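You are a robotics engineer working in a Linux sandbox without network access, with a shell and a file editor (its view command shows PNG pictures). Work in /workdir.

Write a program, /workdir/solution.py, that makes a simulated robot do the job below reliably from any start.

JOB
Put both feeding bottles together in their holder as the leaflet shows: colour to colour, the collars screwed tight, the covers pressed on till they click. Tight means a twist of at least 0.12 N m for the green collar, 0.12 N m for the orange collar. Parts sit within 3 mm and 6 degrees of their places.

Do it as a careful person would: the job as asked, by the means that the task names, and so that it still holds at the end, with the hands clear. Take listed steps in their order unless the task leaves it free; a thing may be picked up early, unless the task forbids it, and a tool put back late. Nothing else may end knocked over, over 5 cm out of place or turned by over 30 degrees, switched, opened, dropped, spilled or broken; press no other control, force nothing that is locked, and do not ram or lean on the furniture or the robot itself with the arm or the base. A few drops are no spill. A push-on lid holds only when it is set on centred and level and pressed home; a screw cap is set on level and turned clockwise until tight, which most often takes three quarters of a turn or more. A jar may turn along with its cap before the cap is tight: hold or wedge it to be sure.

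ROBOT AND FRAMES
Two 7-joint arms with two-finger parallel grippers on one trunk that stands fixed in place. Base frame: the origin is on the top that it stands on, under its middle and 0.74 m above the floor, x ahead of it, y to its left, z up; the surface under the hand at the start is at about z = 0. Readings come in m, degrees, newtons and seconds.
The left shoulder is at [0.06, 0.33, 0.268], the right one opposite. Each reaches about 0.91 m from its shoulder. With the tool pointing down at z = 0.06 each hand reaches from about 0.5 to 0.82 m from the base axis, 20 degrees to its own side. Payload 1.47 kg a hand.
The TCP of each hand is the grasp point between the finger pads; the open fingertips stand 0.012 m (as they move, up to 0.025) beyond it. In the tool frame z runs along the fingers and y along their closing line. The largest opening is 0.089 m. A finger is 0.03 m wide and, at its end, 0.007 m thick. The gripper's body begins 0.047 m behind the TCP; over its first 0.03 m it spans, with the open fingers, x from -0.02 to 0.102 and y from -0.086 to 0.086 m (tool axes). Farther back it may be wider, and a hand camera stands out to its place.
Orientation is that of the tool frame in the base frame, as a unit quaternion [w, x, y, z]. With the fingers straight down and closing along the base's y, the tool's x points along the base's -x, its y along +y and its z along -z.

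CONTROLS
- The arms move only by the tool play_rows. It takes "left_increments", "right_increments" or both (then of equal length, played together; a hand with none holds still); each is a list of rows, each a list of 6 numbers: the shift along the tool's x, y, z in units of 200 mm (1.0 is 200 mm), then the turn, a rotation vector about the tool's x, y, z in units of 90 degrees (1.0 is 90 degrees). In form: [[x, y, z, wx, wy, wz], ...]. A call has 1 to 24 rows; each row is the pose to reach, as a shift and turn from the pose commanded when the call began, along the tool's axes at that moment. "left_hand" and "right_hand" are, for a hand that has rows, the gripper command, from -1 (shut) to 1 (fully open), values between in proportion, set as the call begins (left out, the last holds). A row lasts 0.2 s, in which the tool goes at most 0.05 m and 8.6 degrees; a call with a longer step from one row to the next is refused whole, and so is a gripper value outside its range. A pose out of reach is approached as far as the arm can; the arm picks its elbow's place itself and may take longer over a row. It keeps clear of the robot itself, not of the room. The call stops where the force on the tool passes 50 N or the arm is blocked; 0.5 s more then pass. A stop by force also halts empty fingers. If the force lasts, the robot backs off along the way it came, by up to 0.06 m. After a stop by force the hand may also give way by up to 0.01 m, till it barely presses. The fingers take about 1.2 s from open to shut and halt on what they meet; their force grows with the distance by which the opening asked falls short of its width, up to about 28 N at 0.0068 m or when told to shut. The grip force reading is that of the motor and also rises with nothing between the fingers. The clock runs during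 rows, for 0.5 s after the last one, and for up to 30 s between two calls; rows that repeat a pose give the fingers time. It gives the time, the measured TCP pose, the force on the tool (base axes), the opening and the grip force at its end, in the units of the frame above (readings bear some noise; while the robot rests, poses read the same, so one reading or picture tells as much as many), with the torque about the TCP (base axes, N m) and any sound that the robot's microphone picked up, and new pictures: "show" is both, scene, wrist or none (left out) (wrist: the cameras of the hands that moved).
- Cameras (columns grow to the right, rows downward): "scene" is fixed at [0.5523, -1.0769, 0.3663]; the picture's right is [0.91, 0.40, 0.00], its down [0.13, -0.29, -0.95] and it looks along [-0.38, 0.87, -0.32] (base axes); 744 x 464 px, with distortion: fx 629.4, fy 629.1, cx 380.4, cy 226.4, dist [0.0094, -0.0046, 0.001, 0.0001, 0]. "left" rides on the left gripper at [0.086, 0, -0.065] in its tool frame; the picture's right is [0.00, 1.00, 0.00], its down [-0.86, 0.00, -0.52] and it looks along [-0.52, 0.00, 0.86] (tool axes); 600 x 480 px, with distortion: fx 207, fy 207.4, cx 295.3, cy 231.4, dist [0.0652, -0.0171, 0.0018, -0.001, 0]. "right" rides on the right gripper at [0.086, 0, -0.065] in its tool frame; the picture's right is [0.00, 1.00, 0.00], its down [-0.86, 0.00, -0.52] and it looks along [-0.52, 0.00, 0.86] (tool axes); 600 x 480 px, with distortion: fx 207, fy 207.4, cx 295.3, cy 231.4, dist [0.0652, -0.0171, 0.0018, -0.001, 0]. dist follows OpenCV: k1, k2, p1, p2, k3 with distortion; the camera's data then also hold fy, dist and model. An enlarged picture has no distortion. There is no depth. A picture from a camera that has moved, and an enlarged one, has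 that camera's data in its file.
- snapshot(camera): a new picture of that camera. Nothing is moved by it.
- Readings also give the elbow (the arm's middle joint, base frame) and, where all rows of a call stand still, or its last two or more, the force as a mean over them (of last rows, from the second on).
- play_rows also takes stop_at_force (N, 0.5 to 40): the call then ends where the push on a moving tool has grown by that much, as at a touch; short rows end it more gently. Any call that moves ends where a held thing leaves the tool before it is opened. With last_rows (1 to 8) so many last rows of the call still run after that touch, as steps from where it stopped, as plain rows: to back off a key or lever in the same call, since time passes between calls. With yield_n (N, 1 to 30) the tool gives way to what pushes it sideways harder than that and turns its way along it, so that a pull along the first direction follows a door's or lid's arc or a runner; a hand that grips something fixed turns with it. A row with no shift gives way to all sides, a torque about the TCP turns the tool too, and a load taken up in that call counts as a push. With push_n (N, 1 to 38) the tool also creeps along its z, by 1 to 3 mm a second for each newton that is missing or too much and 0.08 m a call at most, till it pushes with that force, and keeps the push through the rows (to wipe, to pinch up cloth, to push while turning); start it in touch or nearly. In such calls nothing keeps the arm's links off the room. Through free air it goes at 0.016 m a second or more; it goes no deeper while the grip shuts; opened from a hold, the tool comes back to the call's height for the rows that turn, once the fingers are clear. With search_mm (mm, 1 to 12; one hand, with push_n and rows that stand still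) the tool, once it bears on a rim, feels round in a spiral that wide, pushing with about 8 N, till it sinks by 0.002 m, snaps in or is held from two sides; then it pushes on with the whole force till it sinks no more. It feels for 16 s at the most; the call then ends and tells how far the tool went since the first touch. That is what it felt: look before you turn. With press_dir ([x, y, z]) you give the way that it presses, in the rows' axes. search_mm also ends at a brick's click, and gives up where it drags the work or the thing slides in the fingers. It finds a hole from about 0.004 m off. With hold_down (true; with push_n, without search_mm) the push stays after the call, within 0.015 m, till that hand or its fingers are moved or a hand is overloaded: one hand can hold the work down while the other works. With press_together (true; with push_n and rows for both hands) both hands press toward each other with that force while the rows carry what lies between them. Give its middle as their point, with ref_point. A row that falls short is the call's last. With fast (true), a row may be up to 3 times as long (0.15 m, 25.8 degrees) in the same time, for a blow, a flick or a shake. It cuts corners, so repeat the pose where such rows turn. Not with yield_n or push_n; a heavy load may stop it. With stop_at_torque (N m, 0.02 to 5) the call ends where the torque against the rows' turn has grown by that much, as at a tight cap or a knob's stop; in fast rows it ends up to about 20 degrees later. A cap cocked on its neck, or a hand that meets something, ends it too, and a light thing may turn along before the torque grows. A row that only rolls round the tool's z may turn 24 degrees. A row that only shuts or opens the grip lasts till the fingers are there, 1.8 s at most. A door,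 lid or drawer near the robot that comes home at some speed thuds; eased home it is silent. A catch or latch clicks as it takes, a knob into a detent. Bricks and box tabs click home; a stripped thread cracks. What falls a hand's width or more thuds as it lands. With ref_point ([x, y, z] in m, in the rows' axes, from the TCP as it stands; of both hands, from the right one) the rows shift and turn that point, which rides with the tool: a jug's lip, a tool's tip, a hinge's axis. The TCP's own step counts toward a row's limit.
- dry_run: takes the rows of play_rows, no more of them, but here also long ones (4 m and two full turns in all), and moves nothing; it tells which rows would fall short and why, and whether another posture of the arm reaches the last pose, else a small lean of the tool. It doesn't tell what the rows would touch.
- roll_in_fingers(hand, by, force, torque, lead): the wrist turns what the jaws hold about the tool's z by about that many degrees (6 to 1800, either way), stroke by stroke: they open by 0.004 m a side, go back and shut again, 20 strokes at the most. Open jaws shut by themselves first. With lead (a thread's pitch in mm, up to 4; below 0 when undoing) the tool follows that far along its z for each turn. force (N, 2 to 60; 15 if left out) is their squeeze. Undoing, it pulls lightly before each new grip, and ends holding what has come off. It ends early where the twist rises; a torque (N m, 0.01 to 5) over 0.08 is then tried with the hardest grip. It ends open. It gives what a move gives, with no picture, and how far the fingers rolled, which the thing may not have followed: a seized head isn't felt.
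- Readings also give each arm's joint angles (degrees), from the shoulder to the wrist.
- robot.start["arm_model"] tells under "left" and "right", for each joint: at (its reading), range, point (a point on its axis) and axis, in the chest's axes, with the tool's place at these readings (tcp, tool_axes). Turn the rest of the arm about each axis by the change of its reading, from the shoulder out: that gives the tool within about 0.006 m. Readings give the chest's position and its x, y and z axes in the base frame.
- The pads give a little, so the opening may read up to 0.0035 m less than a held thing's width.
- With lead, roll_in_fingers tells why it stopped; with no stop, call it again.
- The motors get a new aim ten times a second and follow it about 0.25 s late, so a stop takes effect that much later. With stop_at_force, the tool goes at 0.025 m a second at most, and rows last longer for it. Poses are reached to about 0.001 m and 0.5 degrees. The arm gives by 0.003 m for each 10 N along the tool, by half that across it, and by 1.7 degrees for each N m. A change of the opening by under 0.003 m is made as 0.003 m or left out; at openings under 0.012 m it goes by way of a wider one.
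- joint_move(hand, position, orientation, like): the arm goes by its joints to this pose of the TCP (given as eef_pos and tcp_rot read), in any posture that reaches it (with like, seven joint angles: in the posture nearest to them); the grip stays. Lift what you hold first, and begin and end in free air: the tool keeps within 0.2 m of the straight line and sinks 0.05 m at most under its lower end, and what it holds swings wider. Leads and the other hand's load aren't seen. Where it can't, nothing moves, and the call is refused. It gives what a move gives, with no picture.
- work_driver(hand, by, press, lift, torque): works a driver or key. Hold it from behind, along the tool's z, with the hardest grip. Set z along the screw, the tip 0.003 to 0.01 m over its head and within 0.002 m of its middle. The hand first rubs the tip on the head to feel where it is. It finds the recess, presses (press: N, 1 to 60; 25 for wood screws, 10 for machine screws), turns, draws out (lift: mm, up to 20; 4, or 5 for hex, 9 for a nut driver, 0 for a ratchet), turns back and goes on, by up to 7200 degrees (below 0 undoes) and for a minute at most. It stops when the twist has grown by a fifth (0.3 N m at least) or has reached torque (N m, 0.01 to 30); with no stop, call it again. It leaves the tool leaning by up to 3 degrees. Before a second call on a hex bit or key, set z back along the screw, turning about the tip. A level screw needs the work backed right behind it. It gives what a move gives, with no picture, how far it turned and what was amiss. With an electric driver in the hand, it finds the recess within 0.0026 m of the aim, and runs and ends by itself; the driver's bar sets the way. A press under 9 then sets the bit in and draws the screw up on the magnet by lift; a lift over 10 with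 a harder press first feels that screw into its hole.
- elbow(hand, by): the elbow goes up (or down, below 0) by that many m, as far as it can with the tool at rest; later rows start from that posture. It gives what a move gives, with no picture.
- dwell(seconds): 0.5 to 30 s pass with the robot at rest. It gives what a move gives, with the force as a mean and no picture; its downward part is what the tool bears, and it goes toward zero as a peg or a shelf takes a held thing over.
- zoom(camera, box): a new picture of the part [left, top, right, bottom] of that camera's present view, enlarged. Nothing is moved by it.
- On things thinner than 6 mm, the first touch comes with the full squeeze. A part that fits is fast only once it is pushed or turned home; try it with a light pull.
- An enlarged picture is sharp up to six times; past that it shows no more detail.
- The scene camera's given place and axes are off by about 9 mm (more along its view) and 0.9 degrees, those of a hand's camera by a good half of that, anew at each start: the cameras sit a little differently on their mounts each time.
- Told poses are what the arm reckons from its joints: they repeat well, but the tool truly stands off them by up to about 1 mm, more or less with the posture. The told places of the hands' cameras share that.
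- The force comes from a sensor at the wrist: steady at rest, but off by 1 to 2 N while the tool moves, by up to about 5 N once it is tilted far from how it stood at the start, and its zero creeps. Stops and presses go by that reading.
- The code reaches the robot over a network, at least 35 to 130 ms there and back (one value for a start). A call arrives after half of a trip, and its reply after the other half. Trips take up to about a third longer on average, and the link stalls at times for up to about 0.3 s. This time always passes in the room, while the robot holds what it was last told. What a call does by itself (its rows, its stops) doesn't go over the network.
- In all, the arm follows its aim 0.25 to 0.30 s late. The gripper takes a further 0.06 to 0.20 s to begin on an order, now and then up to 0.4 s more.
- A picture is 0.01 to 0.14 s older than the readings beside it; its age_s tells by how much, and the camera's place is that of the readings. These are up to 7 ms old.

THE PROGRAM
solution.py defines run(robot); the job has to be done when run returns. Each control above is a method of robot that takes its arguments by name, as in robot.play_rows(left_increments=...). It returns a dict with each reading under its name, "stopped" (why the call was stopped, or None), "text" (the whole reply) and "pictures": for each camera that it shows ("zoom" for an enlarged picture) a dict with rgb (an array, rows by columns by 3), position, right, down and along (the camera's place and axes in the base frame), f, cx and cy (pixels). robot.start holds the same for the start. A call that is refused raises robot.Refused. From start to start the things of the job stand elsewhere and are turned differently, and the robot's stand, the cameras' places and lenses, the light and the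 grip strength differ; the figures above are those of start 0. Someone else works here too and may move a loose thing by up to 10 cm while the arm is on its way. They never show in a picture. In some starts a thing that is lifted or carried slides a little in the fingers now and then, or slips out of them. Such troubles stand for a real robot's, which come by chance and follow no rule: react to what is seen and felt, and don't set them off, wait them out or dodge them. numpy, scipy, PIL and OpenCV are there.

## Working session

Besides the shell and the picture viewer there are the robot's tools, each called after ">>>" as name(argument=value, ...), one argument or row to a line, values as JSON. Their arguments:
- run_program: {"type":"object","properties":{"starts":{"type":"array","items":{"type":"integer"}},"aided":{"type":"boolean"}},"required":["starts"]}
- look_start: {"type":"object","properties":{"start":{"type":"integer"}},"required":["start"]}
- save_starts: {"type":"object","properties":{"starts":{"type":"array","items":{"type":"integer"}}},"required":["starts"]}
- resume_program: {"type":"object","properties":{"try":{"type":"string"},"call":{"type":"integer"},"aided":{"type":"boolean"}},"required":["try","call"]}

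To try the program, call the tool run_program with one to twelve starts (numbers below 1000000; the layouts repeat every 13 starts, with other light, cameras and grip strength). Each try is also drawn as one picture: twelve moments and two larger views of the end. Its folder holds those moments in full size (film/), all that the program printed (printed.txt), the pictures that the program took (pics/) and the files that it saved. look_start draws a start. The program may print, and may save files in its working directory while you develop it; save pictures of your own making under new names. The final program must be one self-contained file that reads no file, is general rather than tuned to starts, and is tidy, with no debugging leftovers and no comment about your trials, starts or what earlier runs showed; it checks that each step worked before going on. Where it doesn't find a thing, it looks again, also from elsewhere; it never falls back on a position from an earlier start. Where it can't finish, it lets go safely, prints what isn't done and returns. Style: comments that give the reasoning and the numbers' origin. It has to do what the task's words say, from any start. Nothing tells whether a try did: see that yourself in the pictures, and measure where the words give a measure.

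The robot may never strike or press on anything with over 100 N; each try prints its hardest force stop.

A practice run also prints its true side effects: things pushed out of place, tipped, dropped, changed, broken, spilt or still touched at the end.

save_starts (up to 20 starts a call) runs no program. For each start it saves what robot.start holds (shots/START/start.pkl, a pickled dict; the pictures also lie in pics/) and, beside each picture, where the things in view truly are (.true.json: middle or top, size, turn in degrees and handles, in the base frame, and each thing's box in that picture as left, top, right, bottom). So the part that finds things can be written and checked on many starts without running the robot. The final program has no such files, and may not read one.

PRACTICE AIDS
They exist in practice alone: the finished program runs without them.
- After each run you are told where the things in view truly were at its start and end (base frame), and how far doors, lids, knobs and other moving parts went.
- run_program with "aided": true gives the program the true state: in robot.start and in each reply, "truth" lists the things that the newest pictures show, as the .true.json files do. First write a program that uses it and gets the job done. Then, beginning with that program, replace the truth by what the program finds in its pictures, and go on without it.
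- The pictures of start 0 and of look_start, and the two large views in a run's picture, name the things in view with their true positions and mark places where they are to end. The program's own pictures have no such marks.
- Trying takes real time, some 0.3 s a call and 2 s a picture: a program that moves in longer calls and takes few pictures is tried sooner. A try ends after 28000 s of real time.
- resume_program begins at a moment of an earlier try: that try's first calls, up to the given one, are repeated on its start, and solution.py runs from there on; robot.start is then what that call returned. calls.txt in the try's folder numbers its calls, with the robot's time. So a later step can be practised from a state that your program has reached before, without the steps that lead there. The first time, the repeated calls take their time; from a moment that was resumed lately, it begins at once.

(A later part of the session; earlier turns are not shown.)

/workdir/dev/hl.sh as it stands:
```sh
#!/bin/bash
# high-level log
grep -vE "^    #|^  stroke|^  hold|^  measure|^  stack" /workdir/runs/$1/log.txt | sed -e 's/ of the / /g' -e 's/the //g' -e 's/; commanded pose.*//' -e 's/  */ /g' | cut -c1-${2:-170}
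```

>>> run_program(
  starts=[113,101,103,106,110,111,116,117],
  aided=true,
)

```text
start 113: the program ran to its end; ended at 470 s after 307 calls; force stops 0; side effects: none; picture: runs/056_start113/film.png
truly, at the start (base frame, m): bottle holder middle [0.221, -0.303, 0.017], turned -44.0 degrees; green feeding bottle middle [0.131, -0.085, 0.056], turned -52.0 degrees; vent tube middle [0.251, -0.194, 0.059], turned -45.0 degrees; teat middle [0.105, -0.198, 0.021], turned -56.0 degrees; orange feeding bottle middle [0.388, -0.354, 0.056], turned -68.0 degrees; vent tube middle [0.301, -0.244, 0.059], turned -45.0 degrees; teat middle [0.184, -0.399, 0.021], turned -12.0 degrees; green collar middle [-0.088, -0.279, 0.011], turned 44.0 degrees; green teat cover middle [0.019, -0.157, 0.023], turned 47.0 degrees; orange collar middle [0.334, -0.607, 0.011], turned 37.0 degrees; orange teat cover middle [0.312, -0.452, 0.023], turned 76.0 degrees; feeding bottle leaflet middle [0.408, -0.127, 0.133], turned -47.0 degrees; drying stand middle [0.276, -0.219, 0.022], turned -45.0 degrees
truly, at the end (base frame, m): bottle holder middle [0.221, -0.302, 0.017], turned -45.0 degrees; green feeding bottle middle [0.182, -0.263, 0.064], turned 71.0 degrees; vent tube middle [0.251, -0.194, 0.059], turned -45.0 degrees; teat middle [0.105, -0.198, 0.021], turned -56.0 degrees; orange feeding bottle middle [0.261, -0.341, 0.064], turned -105.0 degrees; vent tube middle [0.301, -0.244, 0.059], turned -45.0 degrees; teat middle [0.184, -0.399, 0.021], turned -12.0 degrees; green collar middle [-0.088, -0.279, 0.011], turned 44.0 degrees; green teat cover middle [0.019, -0.157, 0.023], turned 47.0 degrees; orange collar middle [0.334, -0.607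, 0.011], turned 37.0 degrees; orange teat cover middle [0.312, -0.452, 0.023], turned 76.0 degrees; drying stand middle [0.276, -0.219, 0.022], turned -45.0 degrees; feeding bottle leaflet middle [0.408, -0.127, 0.133], turned -47.0 degrees; tea set leaflet middle [0.186, 0.54, 0.133], turned 135.0 degrees
EXC Stop('until')
calls 307 pics 72 cpu 207s 366MB twists [] troubles: ['part slipped out fingers']

start 101: the program ran to its end; ended at 482 s after 279 calls; force stops 0; side effects: none; picture: runs/056_start101/film.png
truly, at the start (base frame, m): bottle holder middle [0.249, -0.301, 0.017], turned -52.0 degrees; green feeding bottle middle [0.181, -0.104, 0.056], turned -45.0 degrees; vent tube middle [0.338, -0.211, 0.059], turned -28.0 degrees; teat middle [0.083, -0.21, 0.021], turned -39.0 degrees; orange feeding bottle middle [0.488, -0.379, 0.056], turned -25.0 degrees; vent tube middle [0.4, -0.244, 0.059], turned -28.0 degrees; teat middle [0.345, -0.409, 0.021], turned -55.0 degrees; green collar middle [0.006, -0.175, 0.011], turned 30.0 degrees; green teat cover middle [0.176, 0.0, 0.023], turned 49.0 degrees; orange collar middle [0.331, -0.594, 0.011], turned 56.0 degrees; orange teat cover middle [0.38, -0.481, 0.023], turned 35.0 degrees; feeding bottle leaflet middle [0.481, -0.085, 0.133], turned -48.0 degrees; drying stand middle [0.369, -0.228, 0.022], turned -28.0 degrees
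truly, at the end (base frame, m): bottle holder middle [0.249, -0.301, 0.017], turned -52.0 degrees; green feeding bottle middle [0.215, -0.257, 0.064], turned -173.0 degrees; vent tube middle [0.338, -0.211, 0.059], turned -28.0 degrees; teat middle [0.083, -0.21, 0.021], turned -39.0 degrees; orange feeding bottle middle [0.283, -0.344, 0.064], turned 33.0 degrees; vent tube middle [0.4, -0.244, 0.059], turned -28.0 degrees; teat middle [0.345, -0.409, 0.021], turned -55.0 degrees; green collar middle [0.006, -0.175, 0.011], turned 30.0 degrees; green teat cover middle [0.176, 0.0, 0.023], turned 49.0 degrees; orange collar middle [0.331, -0.594, 0.011], turned 56.0 degrees; orange teat cover middle [0.38, -0.481, 0.023], turned 35.0 degrees; drying stand middle [0.369, -0.228, 0.022], turned -28.0 degrees; feeding bottle leaflet middle [0.481, -0.085, 0.133], turned -48.0 degrees; tea set leaflet middle [0.257, 0.54, 0.133], turned 135.0 degrees
EXC Stop('until')
calls 279 pics 74 cpu 191s 365MB twists [] troubles: []

start 103: the program ran to its end; ended at 169 s after 106 calls; force stops 0; side effects: none; picture: runs/056_start103/film.png
truly, at the start (base frame, m): bottle holder middle [0.322, -0.421, 0.017], turned -74.0 degrees; green feeding bottle middle [0.336, -0.163, 0.056], turned -49.0 degrees; vent tube middle [0.463, -0.276, 0.059], turned -70.0 degrees; teat middle [0.359, -0.248, 0.021], turned -46.0 degrees; orange feeding bottle middle [0.506, -0.481, 0.056], turned -17.0 degrees; vent tube middle [0.487, -0.342, 0.059], turned -70.0 degrees; teat middle [0.427, -0.536, 0.021], turned -82.0 degrees; green collar middle [0.041, -0.22, 0.011], turned 41.0 degrees; green teat cover middle [0.17, -0.254, 0.023], turned 16.0 degrees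; orange collar middle [0.463, -0.623, 0.011], turned 53.0 degrees; orange teat cover middle [0.576, -0.548, 0.023], turned 60.0 degrees; feeding bottle leaflet middle [0.593, -0.161, 0.133], turned -39.0 degrees; drying stand middle [0.475, -0.309, 0.022], turned -70.0 degrees
truly, at the end (base frame, m): bottle holder middle [0.322, -0.421, 0.017], turned -74.0 degrees; green feeding bottle middle [0.307, -0.369, 0.064], turned -77.0 degrees; vent tube middle [0.463, -0.276, 0.059], turned -70.0 degrees; teat middle [0.359, -0.248, 0.021], turned -46.0 degrees; orange feeding bottle middle [0.337, -0.473, 0.064], turned -16.0 degrees; vent tube middle [0.487, -0.342, 0.059], turned -70.0 degrees; teat middle [0.427, -0.536, 0.021], turned -82.0 degrees; green collar middle [0.041, -0.22, 0.011], turned 41.0 degrees; green teat cover middle [0.17, -0.254, 0.023], turned 16.0 degrees; orange collar middle [0.463, -0.623, 0.011], turned 53.0 degrees; orange teat cover middle [0.576, -0.548, 0.023], turned 60.0 degrees; drying stand middle [0.475, -0.309, 0.022], turned -70.0 degrees; tea set leaflet middle [0.328, 0.469, 0.133], turned 135.0 degrees; feeding bottle leaflet middle [0.593, -0.161, 0.133], turned -39.0 degrees
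EXC Stop('until')
calls 106 pics 35 cpu 74s 367MB twists [] troubles: []

start 106: the program ran to its end; ended at 458 s after 251 calls; force stops 0; side effects: none; picture: runs/056_start106/film.png
truly, at the start (base frame, m): bottle holder middle [0.258, -0.348, 0.017], turned -66.0 degrees; green feeding bottle middle [0.164, -0.096, 0.056], turned -63.0 degrees; vent tube middle [0.35, -0.165, 0.059], turned -71.0 degrees; teat middle [0.058, -0.212, 0.021], turned -17.0 degrees; orange feeding bottle middle [0.451, -0.284, 0.056], turned -60.0 degrees; vent tube middle [0.372, -0.231, 0.059], turned -71.0 degrees; teat middle [0.388, -0.451, 0.021], turned -78.0 degrees; green collar middle [-0.048, -0.206, 0.011], turned 54.0 degrees; green teat cover middle [0.209, 0.01, 0.023], turned 16.0 degrees; orange collar middle [0.4, -0.542, 0.011], turned 17.0 degrees; orange teat cover middle [0.522, -0.476, 0.023], turned 74.0 degrees; feeding bottle leaflet middle [0.461, -0.027, 0.133], turned -46.0 degrees; drying stand middle [0.361, -0.198, 0.022], turned -71.0 degrees
truly, at the end (base frame, m): bottle holder middle [0.257, -0.347, 0.017], turned -66.0 degrees; green feeding bottle middle [0.234, -0.297, 0.064], turned -70.0 degrees; vent tube middle [0.35, -0.165, 0.059], turned -71.0 degrees; teat middle [0.058, -0.212, 0.021], turned -17.0 degrees; orange feeding bottle middle [0.28, -0.398, 0.064], turned -64.0 degrees; vent tube middle [0.372, -0.231, 0.059], turned -71.0 degrees; teat middle [0.388, -0.451, 0.021], turned -78.0 degrees; green collar middle [-0.048, -0.206, 0.011], turned 54.0 degrees; green teat cover middle [0.209, 0.01, 0.023], turned 16.0 degrees; orange collar middle [0.4, -0.542, 0.011], turned 17.0 degrees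; orange teat cover middle [0.522, -0.476, 0.023], turned 74.0 degrees; drying stand middle [0.361, -0.198, 0.022], turned -71.0 degrees; feeding bottle leaflet middle [0.461, -0.027, 0.133], turned -46.0 degrees
EXC Stop('until')
calls 251 pics 67 cpu 200s 368MB twists [] troubles: []

start 110: the program ran to its end; ended at 288 s after 221 calls; force stops 0; side effects: none; picture: runs/056_start110/film.png
truly, at the start (base frame, m): bottle holder middle [0.15, -0.243, 0.017], turned -52.0 degrees; green feeding bottle middle [0.135, -0.046, 0.056], turned -56.0 degrees; vent tube middle [0.189, -0.123, 0.059], turned -50.0 degrees; teat middle [0.006, -0.138, 0.021], turned -61.0 degrees; orange feeding bottle middle [0.359, -0.226, 0.056], turned -78.0 degrees; vent tube middle [0.234, -0.177, 0.059], turned -50.0 degrees; teat middle [0.184, -0.427, 0.021], turned -70.0 degrees; green teat cover middle [0.109, 0.041, 0.023], turned 21.0 degrees; orange collar middle [0.373, -0.471, 0.011], turned 81.0 degrees; orange teat cover middle [0.413, -0.387, 0.023], turned 41.0 degrees; feeding bottle leaflet middle [0.384, 0.027, 0.133], turned -36.0 degrees; drying stand middle [0.211, -0.15, 0.022], turned -50.0 degrees
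truly, at the end (base frame, m): bottle holder middle [0.15, -0.242, 0.017], turned -52.0 degrees; green feeding bottle middle [0.116, -0.199, 0.064], turned 78.0 degrees; vent tube middle [0.189, -0.123, 0.059], turned -50.0 degrees; teat middle [0.006, -0.138, 0.021], turned -61.0 degrees; orange feeding bottle middle [0.184, -0.284, 0.064], turned -82.0 degrees; vent tube middle [0.234, -0.177, 0.059], turned -50.0 degrees; teat middle [0.184, -0.427, 0.021], turned -70.0 degrees; green collar middle [-0.033, -0.205, 0.011], turned 26.0 degrees; green teat cover middle [0.109, 0.041, 0.023], turned 21.0 degrees; orange collar middle [0.373, -0.471, 0.011], turned 81.0 degrees; orange teat cover middle [0.413, -0.387, 0.023], turned 41.0 degrees; drying stand middle [0.211, -0.15, 0.022], turned -50.0 degrees; feeding bottle leaflet middle [0.384, 0.027, 0.133], turned -36.0 degrees
EXC Stop('until')
calls 221 pics 50 cpu 113s 367MB twists [] troubles: []

start 111: the program ran to its end; ended at 518 s after 297 calls; force stops 0; side effects: none; picture: runs/056_start111/film.png
truly, at the start (base frame, m): bottle holder middle [0.217, -0.294, 0.017], turned -34.0 degrees; green feeding bottle middle [0.19, -0.08, 0.056], turned -60.0 degrees; vent tube middle [0.324, -0.225, 0.059], turned -32.0 degrees; teat middle [0.11, -0.152, 0.021], turned -20.0 degrees; orange feeding bottle middle [0.399, -0.371, 0.056], turned -65.0 degrees; vent tube middle [0.384, -0.262, 0.059], turned -32.0 degrees; teat middle [0.37, -0.442, 0.021], turned -56.0 degrees; green collar middle [0.034, -0.118, 0.011], turned 45.0 degrees; green teat cover middle [0.127, -0.009, 0.023], turned 21.0 degrees; orange collar middle [0.337, -0.563, 0.011], turned 63.0 degrees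; orange teat cover middle [0.489, -0.555, 0.023], turned 18.0 degrees; feeding bottle leaflet middle [0.537, -0.149, 0.133], turned -56.0 degrees; drying stand middle [0.354, -0.244, 0.022], turned -32.0 degrees
truly, at the end (base frame, m): bottle holder middle [0.22, -0.304, 0.017], turned -37.0 degrees; green feeding bottle middle [0.177, -0.271, 0.064], turned -115.0 degrees; vent tube middle [0.324, -0.225, 0.059], turned -32.0 degrees; teat middle [0.11, -0.152, 0.021], turned -20.0 degrees; orange feeding bottle middle [0.264, -0.336, 0.064], turned -164.0 degrees; vent tube middle [0.384, -0.262, 0.059], turned -32.0 degrees; teat middle [0.37, -0.442, 0.021], turned -56.0 degrees; green collar middle [0.034, -0.118, 0.011], turned 45.0 degrees; green teat cover middle [0.127, -0.009, 0.023], turned 21.0 degrees; orange collar middle [0.337, -0.563, 0.011], turned 63.0 degrees; orange teat cover middle [0.489, -0.555, 0.023], turned 18.0 degrees; drying stand middle [0.354, -0.244, 0.022], turned -32.0 degrees; feeding bottle leaflet middle [0.537, -0.149, 0.133], turned -56.0 degrees; tea set leaflet middle [0.257, 0.54, 0.133], turned 135.0 degrees
EXC Stop('until')
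calls 297 pics 78 cpu 206s 367MB twists [] troubles: ['socket orange bottle came along with orange bottle', 'part slipped out fingers']

start 116: the program ran to its end; ended at 637 s after 327 calls; force stops 0; side effects: none; picture: runs/056_start116/film.png
truly, at the start (base frame, m): bottle holder middle [0.322, -0.421, 0.017], turned -74.0 degrees; green feeding bottle middle [0.336, -0.163, 0.056], turned -49.0 degrees; vent tube middle [0.463, -0.276, 0.059], turned -70.0 degrees; teat middle [0.359, -0.248, 0.021], turned -46.0 degrees; orange feeding bottle middle [0.506, -0.481, 0.056], turned -17.0 degrees; vent tube middle [0.487, -0.342, 0.059], turned -70.0 degrees; teat middle [0.427, -0.536, 0.021], turned -82.0 degrees; green teat cover middle [0.17, -0.254, 0.023], turned 16.0 degrees; orange collar middle [0.463, -0.623, 0.011], turned 53.0 degrees; orange teat cover middle [0.576, -0.548, 0.023], turned 60.0 degrees; feeding bottle leaflet middle [0.593, -0.161, 0.133], turned -39.0 degrees; drying stand middle [0.475, -0.309, 0.022], turned -70.0 degrees
truly, at the end (base frame, m): bottle holder middle [0.322, -0.423, 0.017], turned -75.0 degrees; green feeding bottle middle [0.308, -0.37, 0.064], turned -6.0 degrees; vent tube middle [0.463, -0.276, 0.059], turned -70.0 degrees; teat middle [0.359, -0.248, 0.021], turned -46.0 degrees; orange feeding bottle middle [0.336, -0.476, 0.064], turned 58.0 degrees; vent tube middle [0.487, -0.342, 0.059], turned -70.0 degrees; teat middle [0.427, -0.536, 0.021], turned -82.0 degrees; green collar middle [0.041, -0.22, 0.011], turned 41.0 degrees; green teat cover middle [0.17, -0.254, 0.023], turned 16.0 degrees; orange collar middle [0.406, -0.624, 0.011], turned 55.0 degrees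; orange teat cover middle [0.576, -0.548, 0.023], turned 60.0 degrees; drying stand middle [0.475, -0.309, 0.022], turned -70.0 degrees; tea set leaflet middle [0.328, 0.469, 0.133], turned 135.0 degrees; feeding bottle leaflet middle [0.593, -0.161, 0.133], turned -39.0 degrees
EXC Stop('until')
calls 327 pics 95 cpu 237s 482MB twists [] troubles: ['camera could not be calibrated', 'socket orange bottle came along with orange bottle', 'fingers met something at fallen orange bottle']

start 117: the program ran to its end; ended at 636 s after 334 calls; force stops 0; side effects: none; picture: runs/056_start117/film.png
truly, at the start (base frame, m): bottle holder middle [0.266, -0.317, 0.017], turned -27.0 degrees; green feeding bottle middle [0.233, -0.082, 0.056], turned -72.0 degrees; vent tube middle [0.302, -0.166, 0.059], turned -39.0 degrees; teat middle [0.156, -0.161, 0.021], turned -49.0 degrees; orange feeding bottle middle [0.495, -0.337, 0.056], turned -49.0 degrees; vent tube middle [0.356, -0.21, 0.059], turned -39.0 degrees; teat middle [0.44, -0.376, 0.021], turned -68.0 degrees; green teat cover middle [0.087, -0.198, 0.023], turned 70.0 degrees; orange collar middle [0.32, -0.584, 0.011], turned 56.0 degrees; orange teat cover middle [0.473, -0.543, 0.023], turned 48.0 degrees; feeding bottle leaflet middle [0.416, -0.012, 0.133], turned -38.0 degrees; drying stand middle [0.329, -0.188, 0.022], turned -39.0 degrees
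truly, at the end (base frame, m): bottle holder middle [0.264, -0.318, 0.017], turned -28.0 degrees; green feeding bottle middle [0.215, -0.293, 0.064], turned 27.0 degrees; vent tube middle [0.302, -0.166, 0.059], turned -39.0 degrees; teat middle [0.156, -0.161, 0.021], turned -49.0 degrees; orange feeding bottle middle [0.313, -0.344, 0.064], turned -104.0 degrees; vent tube middle [0.356, -0.21, 0.059], turned -39.0 degrees; teat middle [0.44, -0.376, 0.021], turned -68.0 degrees; green teat cover middle [0.087, -0.198, 0.023], turned 70.0 degrees; orange collar middle [0.32, -0.584, 0.011], turned 56.0 degrees; orange teat cover middle [0.473, -0.543, 0.023], turned 48.0 degrees; drying stand middle [0.329, -0.188, 0.022], turned -39.0 degrees; feeding bottle leaflet middle [0.416, -0.012, 0.133], turned -38.0 degrees; tea set leaflet middle [0.257, 0.54, 0.133], turned 135.0 degrees
EXC Stop('until')
calls 334 pics 85 cpu 231s 366MB twists [] troubles: []
```

```bash
cd /workdir; for s in 113 101 103 106 110 111 116 117; do echo "== $s"; dev/hl.sh 056_start$s 170 | grep -E "TEST|DRAW|inspect|TROUBLE|pick_|shove" | grep -v "TEST drop" | sed -e 's/ pics\[[0-9, ]*\] at \[[^]]*\] ->//' -e "s/feedin'\|feedi'//g"; done
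```

```text
== 113
pick_standing green bottle #84
TESTWEDGE green bottle wedge 8 foot [ 181.3 -263.9 31.7]
 inspect green bottle mid [ 181.4 -269.9 69.4] tilt 12 to -57 s=0.40 25s true [ 184. -270. 69.] tilt 8
pick_fallen green bottle #123
 DRAW pic24 score=0.66 ln=25 F=-0.5 [('bottle holde', 0.0, 0), ('green , 0.08, 3)]
 inspect green bottle mid [ 239. -458.6 56.1] tilt 0 to -160 s=0.65 19s true [ 240. -458. 56.] tilt 0
pick_standing green bottle #146
TESTWEDGE green bottle drop 1 foot [ 184.2 -267.7 59.2]
 inspect green bottle mid [ 182.1 -264.1 64.4] tilt 0 to -60 s=0.54 28s true [ 183. -264. 64.] tilt 0
pick_standing orange bottle #185
TESTWEDGE orange bottle wedge 15 foot [ 260. -343.3 26.8]
 inspect: no views [ 224. -332. 10.]
 inspect orange bottle mid [ 258.4 -332.8 54.4] tilt 165 to -102 s=0.46 40s true [ 261. -328. 75.] tilt 16
pick_fallen orange bottle #221
 DRAW pic51 score=0.71 ln=42 F=-1.0 [('bottle holde', 0.0, 0), ('orange , 0.081, 16)]
 TROUBLE part slipped out fingers
 inspect orange bottle mid [ 422.1 -405.2 26.9] tilt 90 to 88 s=0.71 6s true [ 423. -405. 26.] tilt 90
pick_fallen orange bottle #253
 inspect orange bottle mid [ 429.3 -528. 56. ] tilt 0 to -163 s=0.63 12s true [ 430. -528. 56.] tilt 0
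pick_standing orange bottle #273
TESTWEDGE orange bottle drop 4 foot [ 261.9 -341.7 51. ]
 inspect orange bottle mid [ 259.9 -341.2 64.1] tilt 1 to -85 s=0.58 25s true [ 261. -341. 64.] tilt 0
== 101
pick_standing green bottle #53
TESTWEDGE green bottle wedge 14 foot [ 215.2 -257.9 33.9]
 inspect green bottle mid [ 216.3 -245.1 76.2] tilt 16 to 84 s=0.64 20s true [ 217. -245. 76.] tilt 16
pick_fallen green bottle #90
 DRAW pic24 score=0.69 ln=8 F=-0.3 [('bottle holde', 0.0, 0), ('green , 0.088, 1)]
 inspect green bottle mid [ 219.4 -125.9 56.6] tilt 0 to 97 s=0.65 18s true [ 219. -126. 56.] tilt 0
pick_standing green bottle #112
TESTWEDGE green bottle drop 3 foot [ 214.3 -256.4 80. ]
 inspect green bottle mid [ 216.3 -268.4 74.1] tilt 14 to -85 s=0.66 21s true [ 216. -269. 74.] tilt 14
pick_fallen green bottle #147
 DRAW pic39 score=0.76 ln=50 F=-0.7 [('bottle holde', 0.0, 0), ('green , 0.088, 0)]
 inspect green bottle mid [ 220.8 -124.9 56.3] tilt 0 to 83 s=0.65 16s true [ 221. -125. 56.] tilt 0
pick_standing green bottle #168
pick_standing orange bottle #188
TESTWEDGE orange bottle wedge 16 foot [ 281.9 -342.5 23.2]
 inspect orange bottle mid [ 290.6 -355.7 73.2] tilt 17 to -55 s=0.63 21s true [ 291. -356. 73.] tilt 17
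pick_fallen orange bottle #225
 DRAW pic60 score=0.65 ln=11 F=-0.4 [('bottle holde', 0.0, 0), ('orange , 0.087, 0)]
 inspect orange bottle mid [ 437.4 -355.1 56.3] tilt 0 to -136 s=0.65 20s true [ 438. -356. 56.] tilt 0
pick_standing orange bottle #245
TESTWEDGE orange bottle drop 3 foot [ 283. -344.8 75.8]
 inspect orange bottle mid [ 282.9 -343.5 64.5] tilt 0 to -85 s=0.55 23s true [ 283. -344. 64.] tilt 0
== 103
pick_standing green bottle #33
TESTWEDGE green bottle wedge 10 foot [ 307.8 -367.5 33.8]
 inspect: no views [ 300. -404. 20.]
 inspect green bottle mid [ 308.3 -368.1 64. ] tilt 0 to -99 s=0.55 17s true [ 307. -369. 64.] tilt 0
pick_standing orange bottle #71
TESTWEDGE orange bottle wedge 10 foot [ 337.1 -472.8 30. ]
 inspect orange bottle mid [ 337.4 -473.4 64.2] tilt 1 to 59 s=0.56 23s true [ 337. -473. 64.] tilt 0
== 106
pick_standing green bottle #44
TESTWEDGE green bottle wedge 11 foot [ 236.7 -298.8 18.3]
 inspect green bottle mid [ 231.8 -296.7 51.8] tilt 169 to -34 s=0.49 22s true [ 228. -293. 73.] tilt 11
pick_fallen green bottle #81
 DRAW pic24 score=0.65 ln=24 F=0.2 [('bottle holde', 0.0, 0), ('green , 0.081, 10)]
 inspect green bottle mid [ 205.4 -163.9 26.6] tilt 90 to 134 s=0.70 12s true [ 205. -163. 26.] tilt 90
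pick_fallen green bottle #106
 inspect green bottle mid [ 196.1 -158.8 56.4] tilt 0 to 110 s=0.67 17s true [ 195. -158. 56.] tilt 0
pick_standing green bottle #125
TESTWEDGE green bottle drop 3 foot [ 236. -298.5 99. ]
 inspect green bottle mid [ 234.7 -298.3 64.8] tilt 0 to -62 s=0.54 26s true [ 234. -298. 64.] tilt 0
pick_standing orange bottle #162
TESTWEDGE orange bottle wedge 11 foot [ 280.5 -397.9 26.5]
 inspect orange bottle mid [ 276.7 -390.6 73.3] tilt 11 to 119 s=0.59 30s true [ 276. -390. 73.] tilt 11
pick_fallen orange bottle #198
 DRAW pic53 score=0.61 ln=23 F=0.3 [('bottle holde', 0.0, 0), ('orange , 0.087, 0)]
 inspect orange bottle mid [ 397.8 -355.4 56.6] tilt 0 to 164 s=0.67 17s true [ 397. -355. 56.] tilt 0
pick_standing orange bottle #217
TESTWEDGE orange bottle drop 6 foot [ 284.2 -399. 82.9]
 inspect orange bottle mid [ 281. -397.8 64.7] tilt 1 to -98 s=0.54 26s true [ 280. -398. 64.] tilt 0
== 110
pick_standing green bottle #82
TESTWEDGE green bottle wedge 12 foot [ 116. -198.7 30.2]
 inspect green bottle mid [ 108. -205. 70.9] tilt 13 to -171 s=0.42 19s true [ 108. -203. 71.] tilt 12
pick_fallen green bottle #121
 DRAW pic24 score=0.72 ln=24 F=-0.5 [('bottle holde', 0.0, 0), ('green , 0.082, 2)]
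 inspect green bottle mid [ 275.3 -374. 55.7] tilt 0 to -129 s=0.67 17s true [ 275. -374. 56.] tilt 0
pick_standing green bottle #144
TESTWEDGE green bottle drop 8 foot [ 116. -198. 96.]
 inspect: no views [ 124. -232. 30.]
 inspect green bottle mid [ 115.6 -198.7 64.2] tilt 0 to -43 s=0.56 17s true [ 116. -199. 64.] tilt 0
pick_standing orange bottle #186
TESTWEDGE orange bottle wedge 8 foot [ 184.4 -285.3 31.5]
 inspect: no views [ 152. -300. 30.]
 inspect orange bottle mid [ 183.9 -284.4 64.3] tilt 0 to -35 s=0.55 18s true [ 184. -284. 64.] tilt 0
== 111
pick_standing green bottle #62
TESTWEDGE green bottle wedge 14 foot [ 172. -264.5 34. ]
 inspect green bottle mid [ 173.8 -255.9 74.4] tilt 10 to 75 s=0.58 26s true [ 173. -256. 74.] tilt 10
pick_fallen green bottle #98
 DRAW pic24 score=0.68 ln=19 F=-0.7 [('bottle holde', 0.0, 0), ('green , 0.087, 0)]
 inspect green bottle mid [ 220.2 -124.9 55.9] tilt 0 to -97 s=0.65 16s true [ 220. -125. 56.] tilt 0
pick_standing green bottle #121
TESTWEDGE green bottle drop 6 foot [ 170.3 -264. 61.5]
 inspect green bottle mid [ 172.2 -264. 64.3] tilt 0 to -49 s=0.53 28s true [ 172. -264. 64.] tilt 0
pick_standing orange bottle #159
TESTWEDGE orange bottle wedge 13 foot [ 263.8 -325. 33.3]
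 inspect orange bottle mid [ 259. -335.8 75.7] tilt 15 to -112 s=0.58 22s true [ 259. -336. 75.] tilt 15
pick_fallen orange bottle #195
 TROUBLE socket orange bottle came along with orange bottle
 DRAW pic51 score=0.38 ln=24 F=-0.6 [('bottle holde', 0.0, 0), ('orange , 0.012, 15)]
 inspect orange bottle mid [ 258.8 -335.2 76.3] tilt 16 to -112 s=0.61 18s true [ 258. -335. 76.] tilt 15
pick_fallen orange bottle #213
 DRAW pic54 score=0.73 ln=33 F=-1.4 [('bottle holde', 0.0, 0), ('orange , 0.089, 1)]
 inspect orange bottle mid [ 219.3 -125.4 56.1] tilt 0 to -95 s=0.64 19s true [ 219. -125. 56.] tilt 0
pick_standing orange bottle #232
 TROUBLE part slipped out fingers
 inspect orange bottle mid [ 219.6 -127.4 56.3] tilt 0 to -140 s=0.66 6s true [ 219. -127. 56.] tilt 0
pick_standing orange bottle #262
TESTWEDGE orange bottle drop 6 foot [ 262. -334.2 52.6]
 inspect orange bottle mid [ 264.4 -335.9 64.6] tilt 0 to -47 s=0.53 19s true [ 264. -336. 64.] tilt 0
== 116
 TROUBLE camera could not be calibrated
pick_standing green bottle #65
TESTWEDGE green bottle wedge 13 foot [ 306.9 -367.1 24.7]
 inspect green bottle mid [ 311.4 -377. 71.4] tilt 14 to -66 s=0.66 10s true [ 311. -378. 71.] tilt 13
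pick_fallen green bottle #102
 DRAW pic35 score=0.68 ln=14 F=-0.4 [('bottle holde', 0.0, 0), ('green , 0.085, 0)]
 inspect green bottle mid [ 400.8 -352.7 56.1] tilt 0 to -170 s=0.67 17s true [ 400. -353. 56.] tilt 0
pick_standing green bottle #122
TESTWEDGE green bottle drop 3 foot [ 306.3 -370. 61.8]
 inspect green bottle mid [ 307.7 -367.5 64.4] tilt 0 to 49 s=0.58 24s true [ 308. -368. 64.] tilt 0
pick_standing orange bottle #160
TESTWEDGE orange bottle wedge 16 foot [ 336.9 -472.6 27.4]
 inspect orange bottle mid [ 338.7 -476.3 52.5] tilt 158 to 88 s=0.44 18s true [ 338. -488. 75.] tilt 17
pick_fallen orange bottle #196
 TROUBLE socket orange bottle came along with orange bottle
 DRAW pic62 score=0.00 ln=24 F=0.0 [('bottle holde', 0.0, 0), ('orange , 0.007, 36)]
 inspect orange bottle mid [ 330.1 -497.2 72.5] tilt 36 to -108 s=0.64 14s true [ 330. -498. 72.] tilt 36
pick_fallen orange bottle #213
 DRAW pic65 score=0.73 ln=0 F=-0.5 [('bottle holde', 0.0, 0), ('orange , 0.077, 36)]
 inspect orange bottle mid [ 494.3 -487.7 56.3] tilt 0 to 173 s=0.66 17s true [ 494. -488. 56.] tilt 0
pick_standing orange bottle #232
TESTWEDGE orange bottle drop 2 foot [ 338. -476.9 92.5]
 inspect orange bottle mid [ 336.8 -469.2 52. ] tilt 173 to -74 s=0.44 30s true [ 336. -467. 68.] tilt 10
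pick_fallen orange bottle #267
 TROUBLE fingers met something at fallen orange bottle
 inspect: no views [ 336. -512. 20.]
 inspect orange bottle mid [ 336.8 -465.3 68.1] tilt 6 to 111 s=0.48 30s true [ 336. -467. 67.] tilt 9
pick_fallen orange bottle #291
 DRAW pic87 score=0.64 ln=6 F=-0.4 [('bottle holde', 0.0, 0), ('orange , 0.08, 2)]
 inspect orange bottle mid [ 492.8 -489.5 55.9] tilt 0 to -179 s=0.65 13s true [ 493. -490. 56.] tilt 0
pick_standing orange bottle #310
== 117
pick_standing green bottle #50
TESTWEDGE green bottle wedge 13 foot [ 215.8 -293.8 19.1]
 inspect: no views [ 188. -288. 10.]
 inspect green bottle mid [ 224.9 -283.4 73.4] tilt 15 to 52 s=0.61 31s true [ 225. -283. 73.] tilt 15
pick_fallen green bottle #87
 DRAW pic24 score=0.71 ln=3 F=-0.4 [('bottle holde', 0.0, 0), ('green , 0.086, 1)]
 inspect green bottle mid [ 327. -470.7 56. ] tilt 0 to 101 s=0.66 18s true [ 327. -470. 56.] tilt 0
pick_standing green bottle #109
TESTWEDGE green bottle drop 5 foot [ 219.5 -290.7 79.3]
 inspect green bottle mid [ 212.9 -291.7 51.7] tilt 172 to 16 s=0.50 21s true [ 210. -292. 72.] tilt 9
pick_fallen green bottle #145
 DRAW pic39 score=0.67 ln=30 F=0.2 [('bottle holde', 0.0, 0), ('green , 0.076, 5)]
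 inspect green bottle mid [ 316. -476.2 25.6] tilt 91 to -146 s=0.69 12s true [ 316. -475. 25.] tilt 90
pick_fallen green bottle #166
 inspect green bottle mid [ 360.5 -490.7 56.2] tilt 0 to 115 s=0.67 19s true [ 360. -490. 56.] tilt 0
pick_standing green bottle #187
pick_standing orange bottle #207
TESTWEDGE orange bottle wedge 14 foot [ 313. -343.1 26.4]
 inspect orange bottle mid [ 326.4 -335.8 74.2] tilt 13 to 7 s=0.44 30s true [ 325. -338. 75.] tilt 15
pick_fallen orange bottle #243
 DRAW pic62 score=0.69 ln=19 F=0.1 [('bottle holde', 0.0, 0), ('orange , 0.086, 2)]
 inspect orange bottle mid [ 378. -450.1 55.8] tilt 0 to 132 s=0.67 15s true [ 378. -449. 56.] tilt 0
pick_standing orange bottle #263
TESTWEDGE orange bottle drop 6 foot [ 311.5 -348.4 83.7]
 inspect orange bottle mid [ 313.4 -335.6 74.8] tilt 14 to 75 s=0.49 16s true [ 314. -335. 75.] tilt 13
pick_fallen orange bottle #298
 DRAW pic77 score=0.72 ln=14 F=0.4 [('bottle holde', 0.0, 0), ('orange , 0.088, 1)]
 inspect orange bottle mid [ 380.4 -448.2 56.6] tilt 0 to 93 s=0.67 14s true [ 380. -447. 56.] tilt 0
pick_standing orange bottle #317
```

```bash
cd /workdir; grep -A14 "pick_fallen orange bottle #195" runs/056_start111/log.txt | cut -c1-240; echo; grep -A14 "pick_fallen orange bottle #196" runs/056_start116/log.txt | cut -c1-240; echo; grep -A22 "pick_standing orange bottle #232" runs/056_start111/log.txt | cut -c1-200 | head -14;  grep -A14 "pick_fallen orange bottle #221" runs/056_start113/log.txt | cut -c1-240; cat dev/t16.py | head -40
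```

```text
pick_fallen orange bottle #195
    #196 t=329.3 [7, 0.47] p=[ 257.7 -340.   201.7] tw=-109 ln=23.9 F=[-0.4, 0.1, -0.7] T=0.03 w=64.8 g=0.0 e=390  
    #197 t=330.6 [3] p=[ 256.9 -340.4  159.4] tw=-109 ln=24.0 F=[-0.1, -0.2, -0.6] T=0.01 w=64.8 g=0.0 e=393  
    #198 t=333.7 [12, 6] p=[ 256.9 -339.8  101.9] tw=-109 ln=23.9 F=[-0.2, -0.2, -0.5] T=0.01 w=64.8 g=0.1 e=407  
    #199 t=335.6 [1, -1.0] p=[ 256.8 -339.8  102.1] tw=-109 ln=23.9 F=[-0.3, -0.1, -0.4] T=0.0 w=51.8 g=27.6 e=407  
    #200 t=340.2 [20, 8] p=[ 264.7 -321.9  171.6] tw=-114 ln=39.1 F=[-0.2, 0.0, -1.1] T=0.02 w=51.8 g=27.1 e=392  
    #202 t=344.7 [18, 5] p=[ 256.9 -339.3  102.7] tw=-109 ln=23.6 F=[0.2, -0.7, 0.4] T=0.0 w=51.8 g=28.0 e=410  
    #203 t=345.9 [1, 0.52] p=[ 256.6 -339.3  102.6] tw=-109 ln=23.9 F=[-0.2, 0.0, -0.9] T=0.02 w=68.0 g=0.0 e=410  
    #204 t=347.2 [3] p=[ 256.4 -340.3  162.9] tw=-108 ln=23.6 F=[0.2, 0.1, -0.6] T=0.0 w=68.0 g=0.1 e=393  
  TROUBLE the socket of the orange bottle came along with the orange bottle
  DRAW pic51 score=0.38 ln=24 F=-0.6 [('bottle holde', 0.0, 0), ('orange feedi', 0.012, 15)]
    #205 t=349.3 [] p=[ 256.4 -340.2  162.5] tw=-108 ln=23.9 F=[0.1, -0.2, -0.4] T=-0.01 w=68.0 g=0.0 e=393  
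    #206 t=350.9 [] p=[ 256.3 -340.1  162.2] tw=-108 ln=23.8 F=[-0.3, 0.0, -0.7] T=0.03 w=68.0 g=0.1 e=516 ['right hand out of reach, approached as far as the arm can: row 1'] 
    #208 t=354.3 [13, 1.0] p=[ 259.9 -340.1  257.5] tw=70 ln=0.1 F=[-0.3, 0.0, -0.1] T=0.01 w=88.9 g=0.1 e=366  
    #211 t=357.5 [11, 1.0] p=[ 260.  -340.5  258. ] tw=-70 ln=0.4 F=[0.0, 0.1, -0.1] T=0.0 w=88.9 g=0.0 e=456  

pick_fallen orange bottle #196
    #197 t=347.6 [3, 0.69] p=[ 339.8 -470.4  158.8] tw=-81 ln=23.7 F=[-0.7, -0.2, 0.1] T=0.04 w=74.8 g=0.0 e=546  
    #198 t=348.8 [3] p=[ 339.7 -471.   115. ] tw=-81 ln=24.1 F=[-0.5, -0.2, 0.1] T=0.03 w=74.8 g=0.0 e=556  
    #199 t=351.9 [12, 6] p=[ 341.  -470.9   59.7] tw=-81 ln=24.0 F=[-0.7, -0.5, 2.3] T=0.01 w=74.8 g=0.1 e=563  
    #200 t=353.9 [1, -1.0] p=[ 340.4 -470.3   60.5] tw=-81 ln=24.1 F=[-3.7, 0.8, 8.3] T=0.04 w=53.7 g=26.6 e=563  
    #201 t=357.5 [15, 8] p=[ 339.6 -470.5  129. ] tw=-81 ln=23.9 F=[-0.5, -0.1, -0.3] T=0.03 w=51.6 g=27.8 e=553  
    #203 t=361.1 [14, 5] p=[ 340.8 -470.7   69.3] tw=-81 ln=24.3 F=[-1.0, 0.3, 0.5] T=0.02 w=51.3 g=27.4 e=563 ['stopped in row 14 (right hand): the force on the tool changed by as much as was asked; the commanded pose now '] 
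    #204 t=362.4 [1, 0.57] p=[ 340.7 -470.7   69.2] tw=-81 ln=24.3 F=[-0.3, 0.0, 0.0] T=0.03 w=69.1 g=0.0 e=563  
    #205 t=364.5 [3] p=[ 341.2 -471.6  129.5] tw=-80 ln=24.3 F=[-0.5, -0.3, 0.0] T=0.02 w=69.1 g=0.0 e=553  
  TROUBLE the socket of the orange bottle came along with the orange bottle
  DRAW pic62 score=0.00 ln=24 F=0.0 [('bottle holde', 0.0, 0), ('orange feedi', 0.007, 36)]
    #206 t=366.6 [] p=[ 341.2 -471.5  129.5] tw=-81 ln=24.3 F=[-0.5, -0.3, 0.0] T=0.02 w=69.1 g=0.1 e=553  
    #208 t=370.0 [13, 1.0] p=[ 340.5 -468.   200.8] tw=70 ln=0.2 F=[-0.6, -0.5, -0.1] T=0.0 w=88.8 g=0.1 e=539  
    #211 t=373.2 [11, 1.0] p=[ 339.8 -468.6  202.2] tw=-70 ln=0.3 F=[-0.6, -0.4, 0.0] T=0.0 w=88.8 g=0.0 e=548  
  inspect orange bottle pics[63, 64] at [ 340.5 -468.2   41.8] -> mid [ 330.1 -497.2   72.5] tilt 36 to -108 s=0.64 14s true [ 330. -498.   72.] tilt 36

pick_standing orange bottle #232
    #233 t=428.4 [6, 0.62] p=[ 219.6 -125.4  164.9] tw=0 ln=0.3 F=[0.0, 0.1, -0.1] T=0.0 w=72.0 g=0.0 e=518  
  measure orange bottle pic57 moved=[ 0.  -0.3] score=0.73 err=[ 0.3 -0.6  0. ] tilt=0
    #235 t=429.7 [2] p=[ 219.  -125.2  144.5] tw=-0 ln=0.5 F=[-0.5, -0.1, -0.4] T=0.0 w=72.0 g=0.0 e=521  
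    #236 t=433.1 [14, 6] p=[ 219.3 -125.8   78. ] tw=0 ln=0.3 F=[0.0, -0.2, 0.0] T=0.01 w=72.0 g=0.1 e=548  
  measure orange bottle pic58 moved=[-0.3 -0.4] score=0.70 err=[-0.  -1.1  0. ] tilt=0
    #238 t=435.3 [1, -1.0] p=[ 219.1 -125.9   78. ] tw=0 ln=0.1 F=[-0.2, 0.1, 0.0] T=0.0 w=51.8 g=27.9 e=549  
put orange bottle #239
    #241 t=437.8 DROP at p=[ 245.5 -165.9  200. ] w=29.2 heard=thud
  TROUBLE the part slipped out of the fingers
    #242 t=439.9 [] p=[ 245.5 -166.2  200. ] tw=-3 ln=0.3 F=[-0.3, 0.3, -0.3] T=0.0 w=0.0 g=16.6 e=498  
look_round  #242
    #243 t=441.5 [5] p=[ 245.2 -166.3  339.8] tw=-3 ln=0.1 F=[-0.3, -0.5, -0.3] T=0.01 w=0.0 g=16.2 e=503  
    #244 t=444.1 [] p=[ 386.2 -482.2  360. ] tw=0 ln=0.2 F=[-0.2, -0.3, -0.4] T=0.0 w=0.0 g=16.4 e=559  
pick_fallen orange bottle #221
    #222 t=335.0 [4, 0.63] p=[ 258.4 -340.4  158.3] tw=-83 ln=42.2 F=[1.1, -0.3, -0.4] T=0.11 w=71.6 g=0.0 e=548  
    #223 t=336.2 [3] p=[ 258.5 -340.6  115.7] tw=-84 ln=42.0 F=[1.8, -0.1, -0.2] T=0.18 w=71.6 g=0.0 e=558  
    #224 t=339.2 [12, 6] p=[ 258.4 -341.    58.6] tw=-84 ln=42.1 F=[1.1, 0.1, -0.2] T=0.11 w=71.6 g=0.0 e=566  
    #225 t=341.3 DROP at p=[ 260.  -342.7   61.1] w=51.6 heard=None
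    #226 t=342.1 [1, -1.0] p=[ 260.1 -342.7   61.2] tw=-83 ln=41.9 F=[2.1, 0.1, -0.2] T=0.16 w=51.6 g=27.8 e=566  
    #227 t=345.7 [15, 8] p=[ 259.9 -343.2  130.7] tw=-83 ln=41.8 F=[1.1, -0.2, -1.0] T=0.11 w=51.6 g=28.4 e=555  
  DRAW pic51 score=0.71 ln=42 F=-1.0 [('bottle holde', 0.0, 0), ('orange feedi', 0.081, 16)]
set_down orange bottle #228
    #231 t=352.1 [22] p=[ 390.7 -454.1  199.2] tw=58 ln=10.4 F=[-0.3, 0.7, -0.6] T=-0.02 w=51.6 g=27.5 e=556  
    #232 t=354.9 DROP at p=[ 431.  -528.9   96.5] w=40.8 heard=thud
  TROUBLE the part slipped out of the fingers
    #233 t=356.9 [] p=[ 431.  -528.9   96.4] tw=120 ln=33.2 F=[0.9, -0.4, -0.3] T=0.08 w=0.0 g=18.1 e=525  
look_round  #233
    #235 t=359.0 [7] p=[ 430.2 -529.6  340.2] tw=120 ln=33.2 F=[0.7, -0.3, -0.9] T=0.05 w=0.0 g=18.0 e=553  
import sys; sys.path.insert(0,'/workdir/dev')
from t13 import *
import t13
Ls=layouts(); res=Counter()
for n,kn,c,pose in pickle.load(open(f'/workdir/out/hemmed{sys.argv[1]}.pkl','rb')):
    kind=[k for k in S.STEPS if k.name==kn][0]; j,p,a,b=scene(Ls[n],kind,c); p.pose=pose; r=''; t0=time.time()
    so=[j.room.parts[S.SOCKETS,c].position for c in S.COLOURS]; u=S.unit(so[1]-so[0]); v=np.cross(S.UP,u); m=(so[0]+so[1])/2
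    def loc(): d=S.apply(p.pose,np.median(kind.anchors)*S.UP)-m; return np.array([d@u,d@v,d[2]])*1e3
    l0=loc()
    while not graspable(j,p,p.pose):
        d=drag(j,p); r+='d' if d else 'X'
        if not d or len(r)>3: break
        p.pose=S.pose_of(d[-1])@p.pose
    res[r]+=1
    print(kn,'L',n,'r=%.0f'%(S.apart(m,S.BASE)*1e3),l0,'tilt',round(S.tilt_of(pose)),r,loc() if r!='X' else '','%.0fs'%(time.time()-t0),flush=True)
print(res)
```

```bash
cd /workdir; grep -ln "recognise" dev/t*.py; cat dev/t14.py | head -50
```

```text
dev/t6.py
import sys; sys.path.insert(0,'/workdir/dev')
from t13 import *
from itertools import product
j,p=case('030_start74',199,'green',44)
mid=S.apply(p.pose,.086*S.UP); print('mid',mid*1e3,'tip',p.position*1e3,[(str(q),q.position*1e3) for q in j.room.standing([p])], 'base', S.apart(mid,S.BASE))
j.survey=SV(); print([np.round(s*1e3) for s in j.ways_out(p,mid)])
tips=S.hand_points(0)[:12]; out=[]
for yaw, lean, roll in product(range(0, 360, 15), range(-24, 61, 12), range(-48, 49, 16)):
    turned = S.turn(yaw * S.UP) @ S.turn([roll, lean, 0]) @ S.DOWN
    points = tips @ turned.T
    tool = S.pose_of(mid - points[points[:, 2] < points[:, 2].min() + .001].mean(0), turned)
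    pts=j.swept([S.raised(tool,z) for z in np.linspace(0,.1,8)],0)
    out.append((round(j.room.clearance(pts,[p])*1e3,1),yaw,lean,roll,round(S.wrap(S.bearing(tool[:3,0])-S.bearing(mid-S.BASE))),round(S.elbow_room(tool)*1e3)))
for o in sorted(out)[::-1][:14]: print([float(x) for x in o])
```

```bash
cd /workdir; cat dev/t6.py; grep -n "def tilt_of" -A4 src/a_geometry.py
```

```text
# offline: recognise on logged inspections
import sys; sys.path.insert(0,'/workdir/dev')
from t4 import *
for run in [r.split('/')[-1] for p in sys.argv[2:] for r in sorted(glob.glob('/workdir/runs/'+p))]:
    L=log(run); done=set(); j=None; i=0
    while i<len(L):
        e=L[i]; i+=1
        if e['what']=='survey':
            if j is None: j=job_of(run,e)
        if e['what']!='inspect' or j is None: continue
        es=[e]
        if i<len(L) and L[i]['what']=='inspect' and L[i]['point'] is e['point']: es.append(L[i]); i+=1
        T=[t for t in truths(e) if t['name'].endswith(e['kind']) and (e['kind'] in('teat','vent tube') or e['colour'] in t['name'])]
        T=[t for t in T if np.linalg.norm(np.array(t['centre'])-e['point'])<0.075 and not any(k==e['kind'] and S.apart(p[:3,3],t['centre'])<.015 for k,p in e['others'])]
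        if not T and (sys.argv[1]=='pos' or e['point'][0]<0.19): continue
        if T and sys.argv[1]=='neg': continue
        key=(e['kind'],tuple(np.round(e['point']*50)),str([t['centre'] for t in T]))
        if key in done: continue
        done.add(key)
        for q in j.room.parts.values(): q.pose=None; q.placed=False
        part=[q for q in j.room.parts.values() if q.kind.name==e['kind'] and q.colour==e['colour']][0]
        socks=[p for k,p in e['others'] if k=='socket']
        names=[k for k,_ in e['others']]
        for n,(k,p) in enumerate(e['others']):
            cs=[q for q in j.room.parts.values() if q.kind.name==k and q is not part and q.pose is None]
            q=cs[0]; q.pose=p; q.placed=min(S.apart(p[:3,3],s[:3,3]) for s in socks)<.01
        t0=time.time(); pose,s=j.recognise(part,[view(run,x) for x in es],e['point'])
        mid=None if pose is None else S.apply(pose,part.solid.height/2*S.UP)
        print(run[9:],e['n'],part.kind.name,'old %.2f new %.2f col %.2f %.0fs'%(e['score'],s,S.N['col'] if pose is not None else 0,time.time()-t0),*(['err',(mid-T[0]['centre'])*1e3,'tilt %.0f/%d'%(S.tilt_of(pose),T[0]['tilt'])] if T and mid is not None else ['MISSED' if T else 'neg']),flush=True)
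61:def tilt_of(pose):
62-    return np.degrees(np.arccos(np.clip(pose[2, 2], -1, 1)))
63-
64-
65-def ramp(value, low, high):
```

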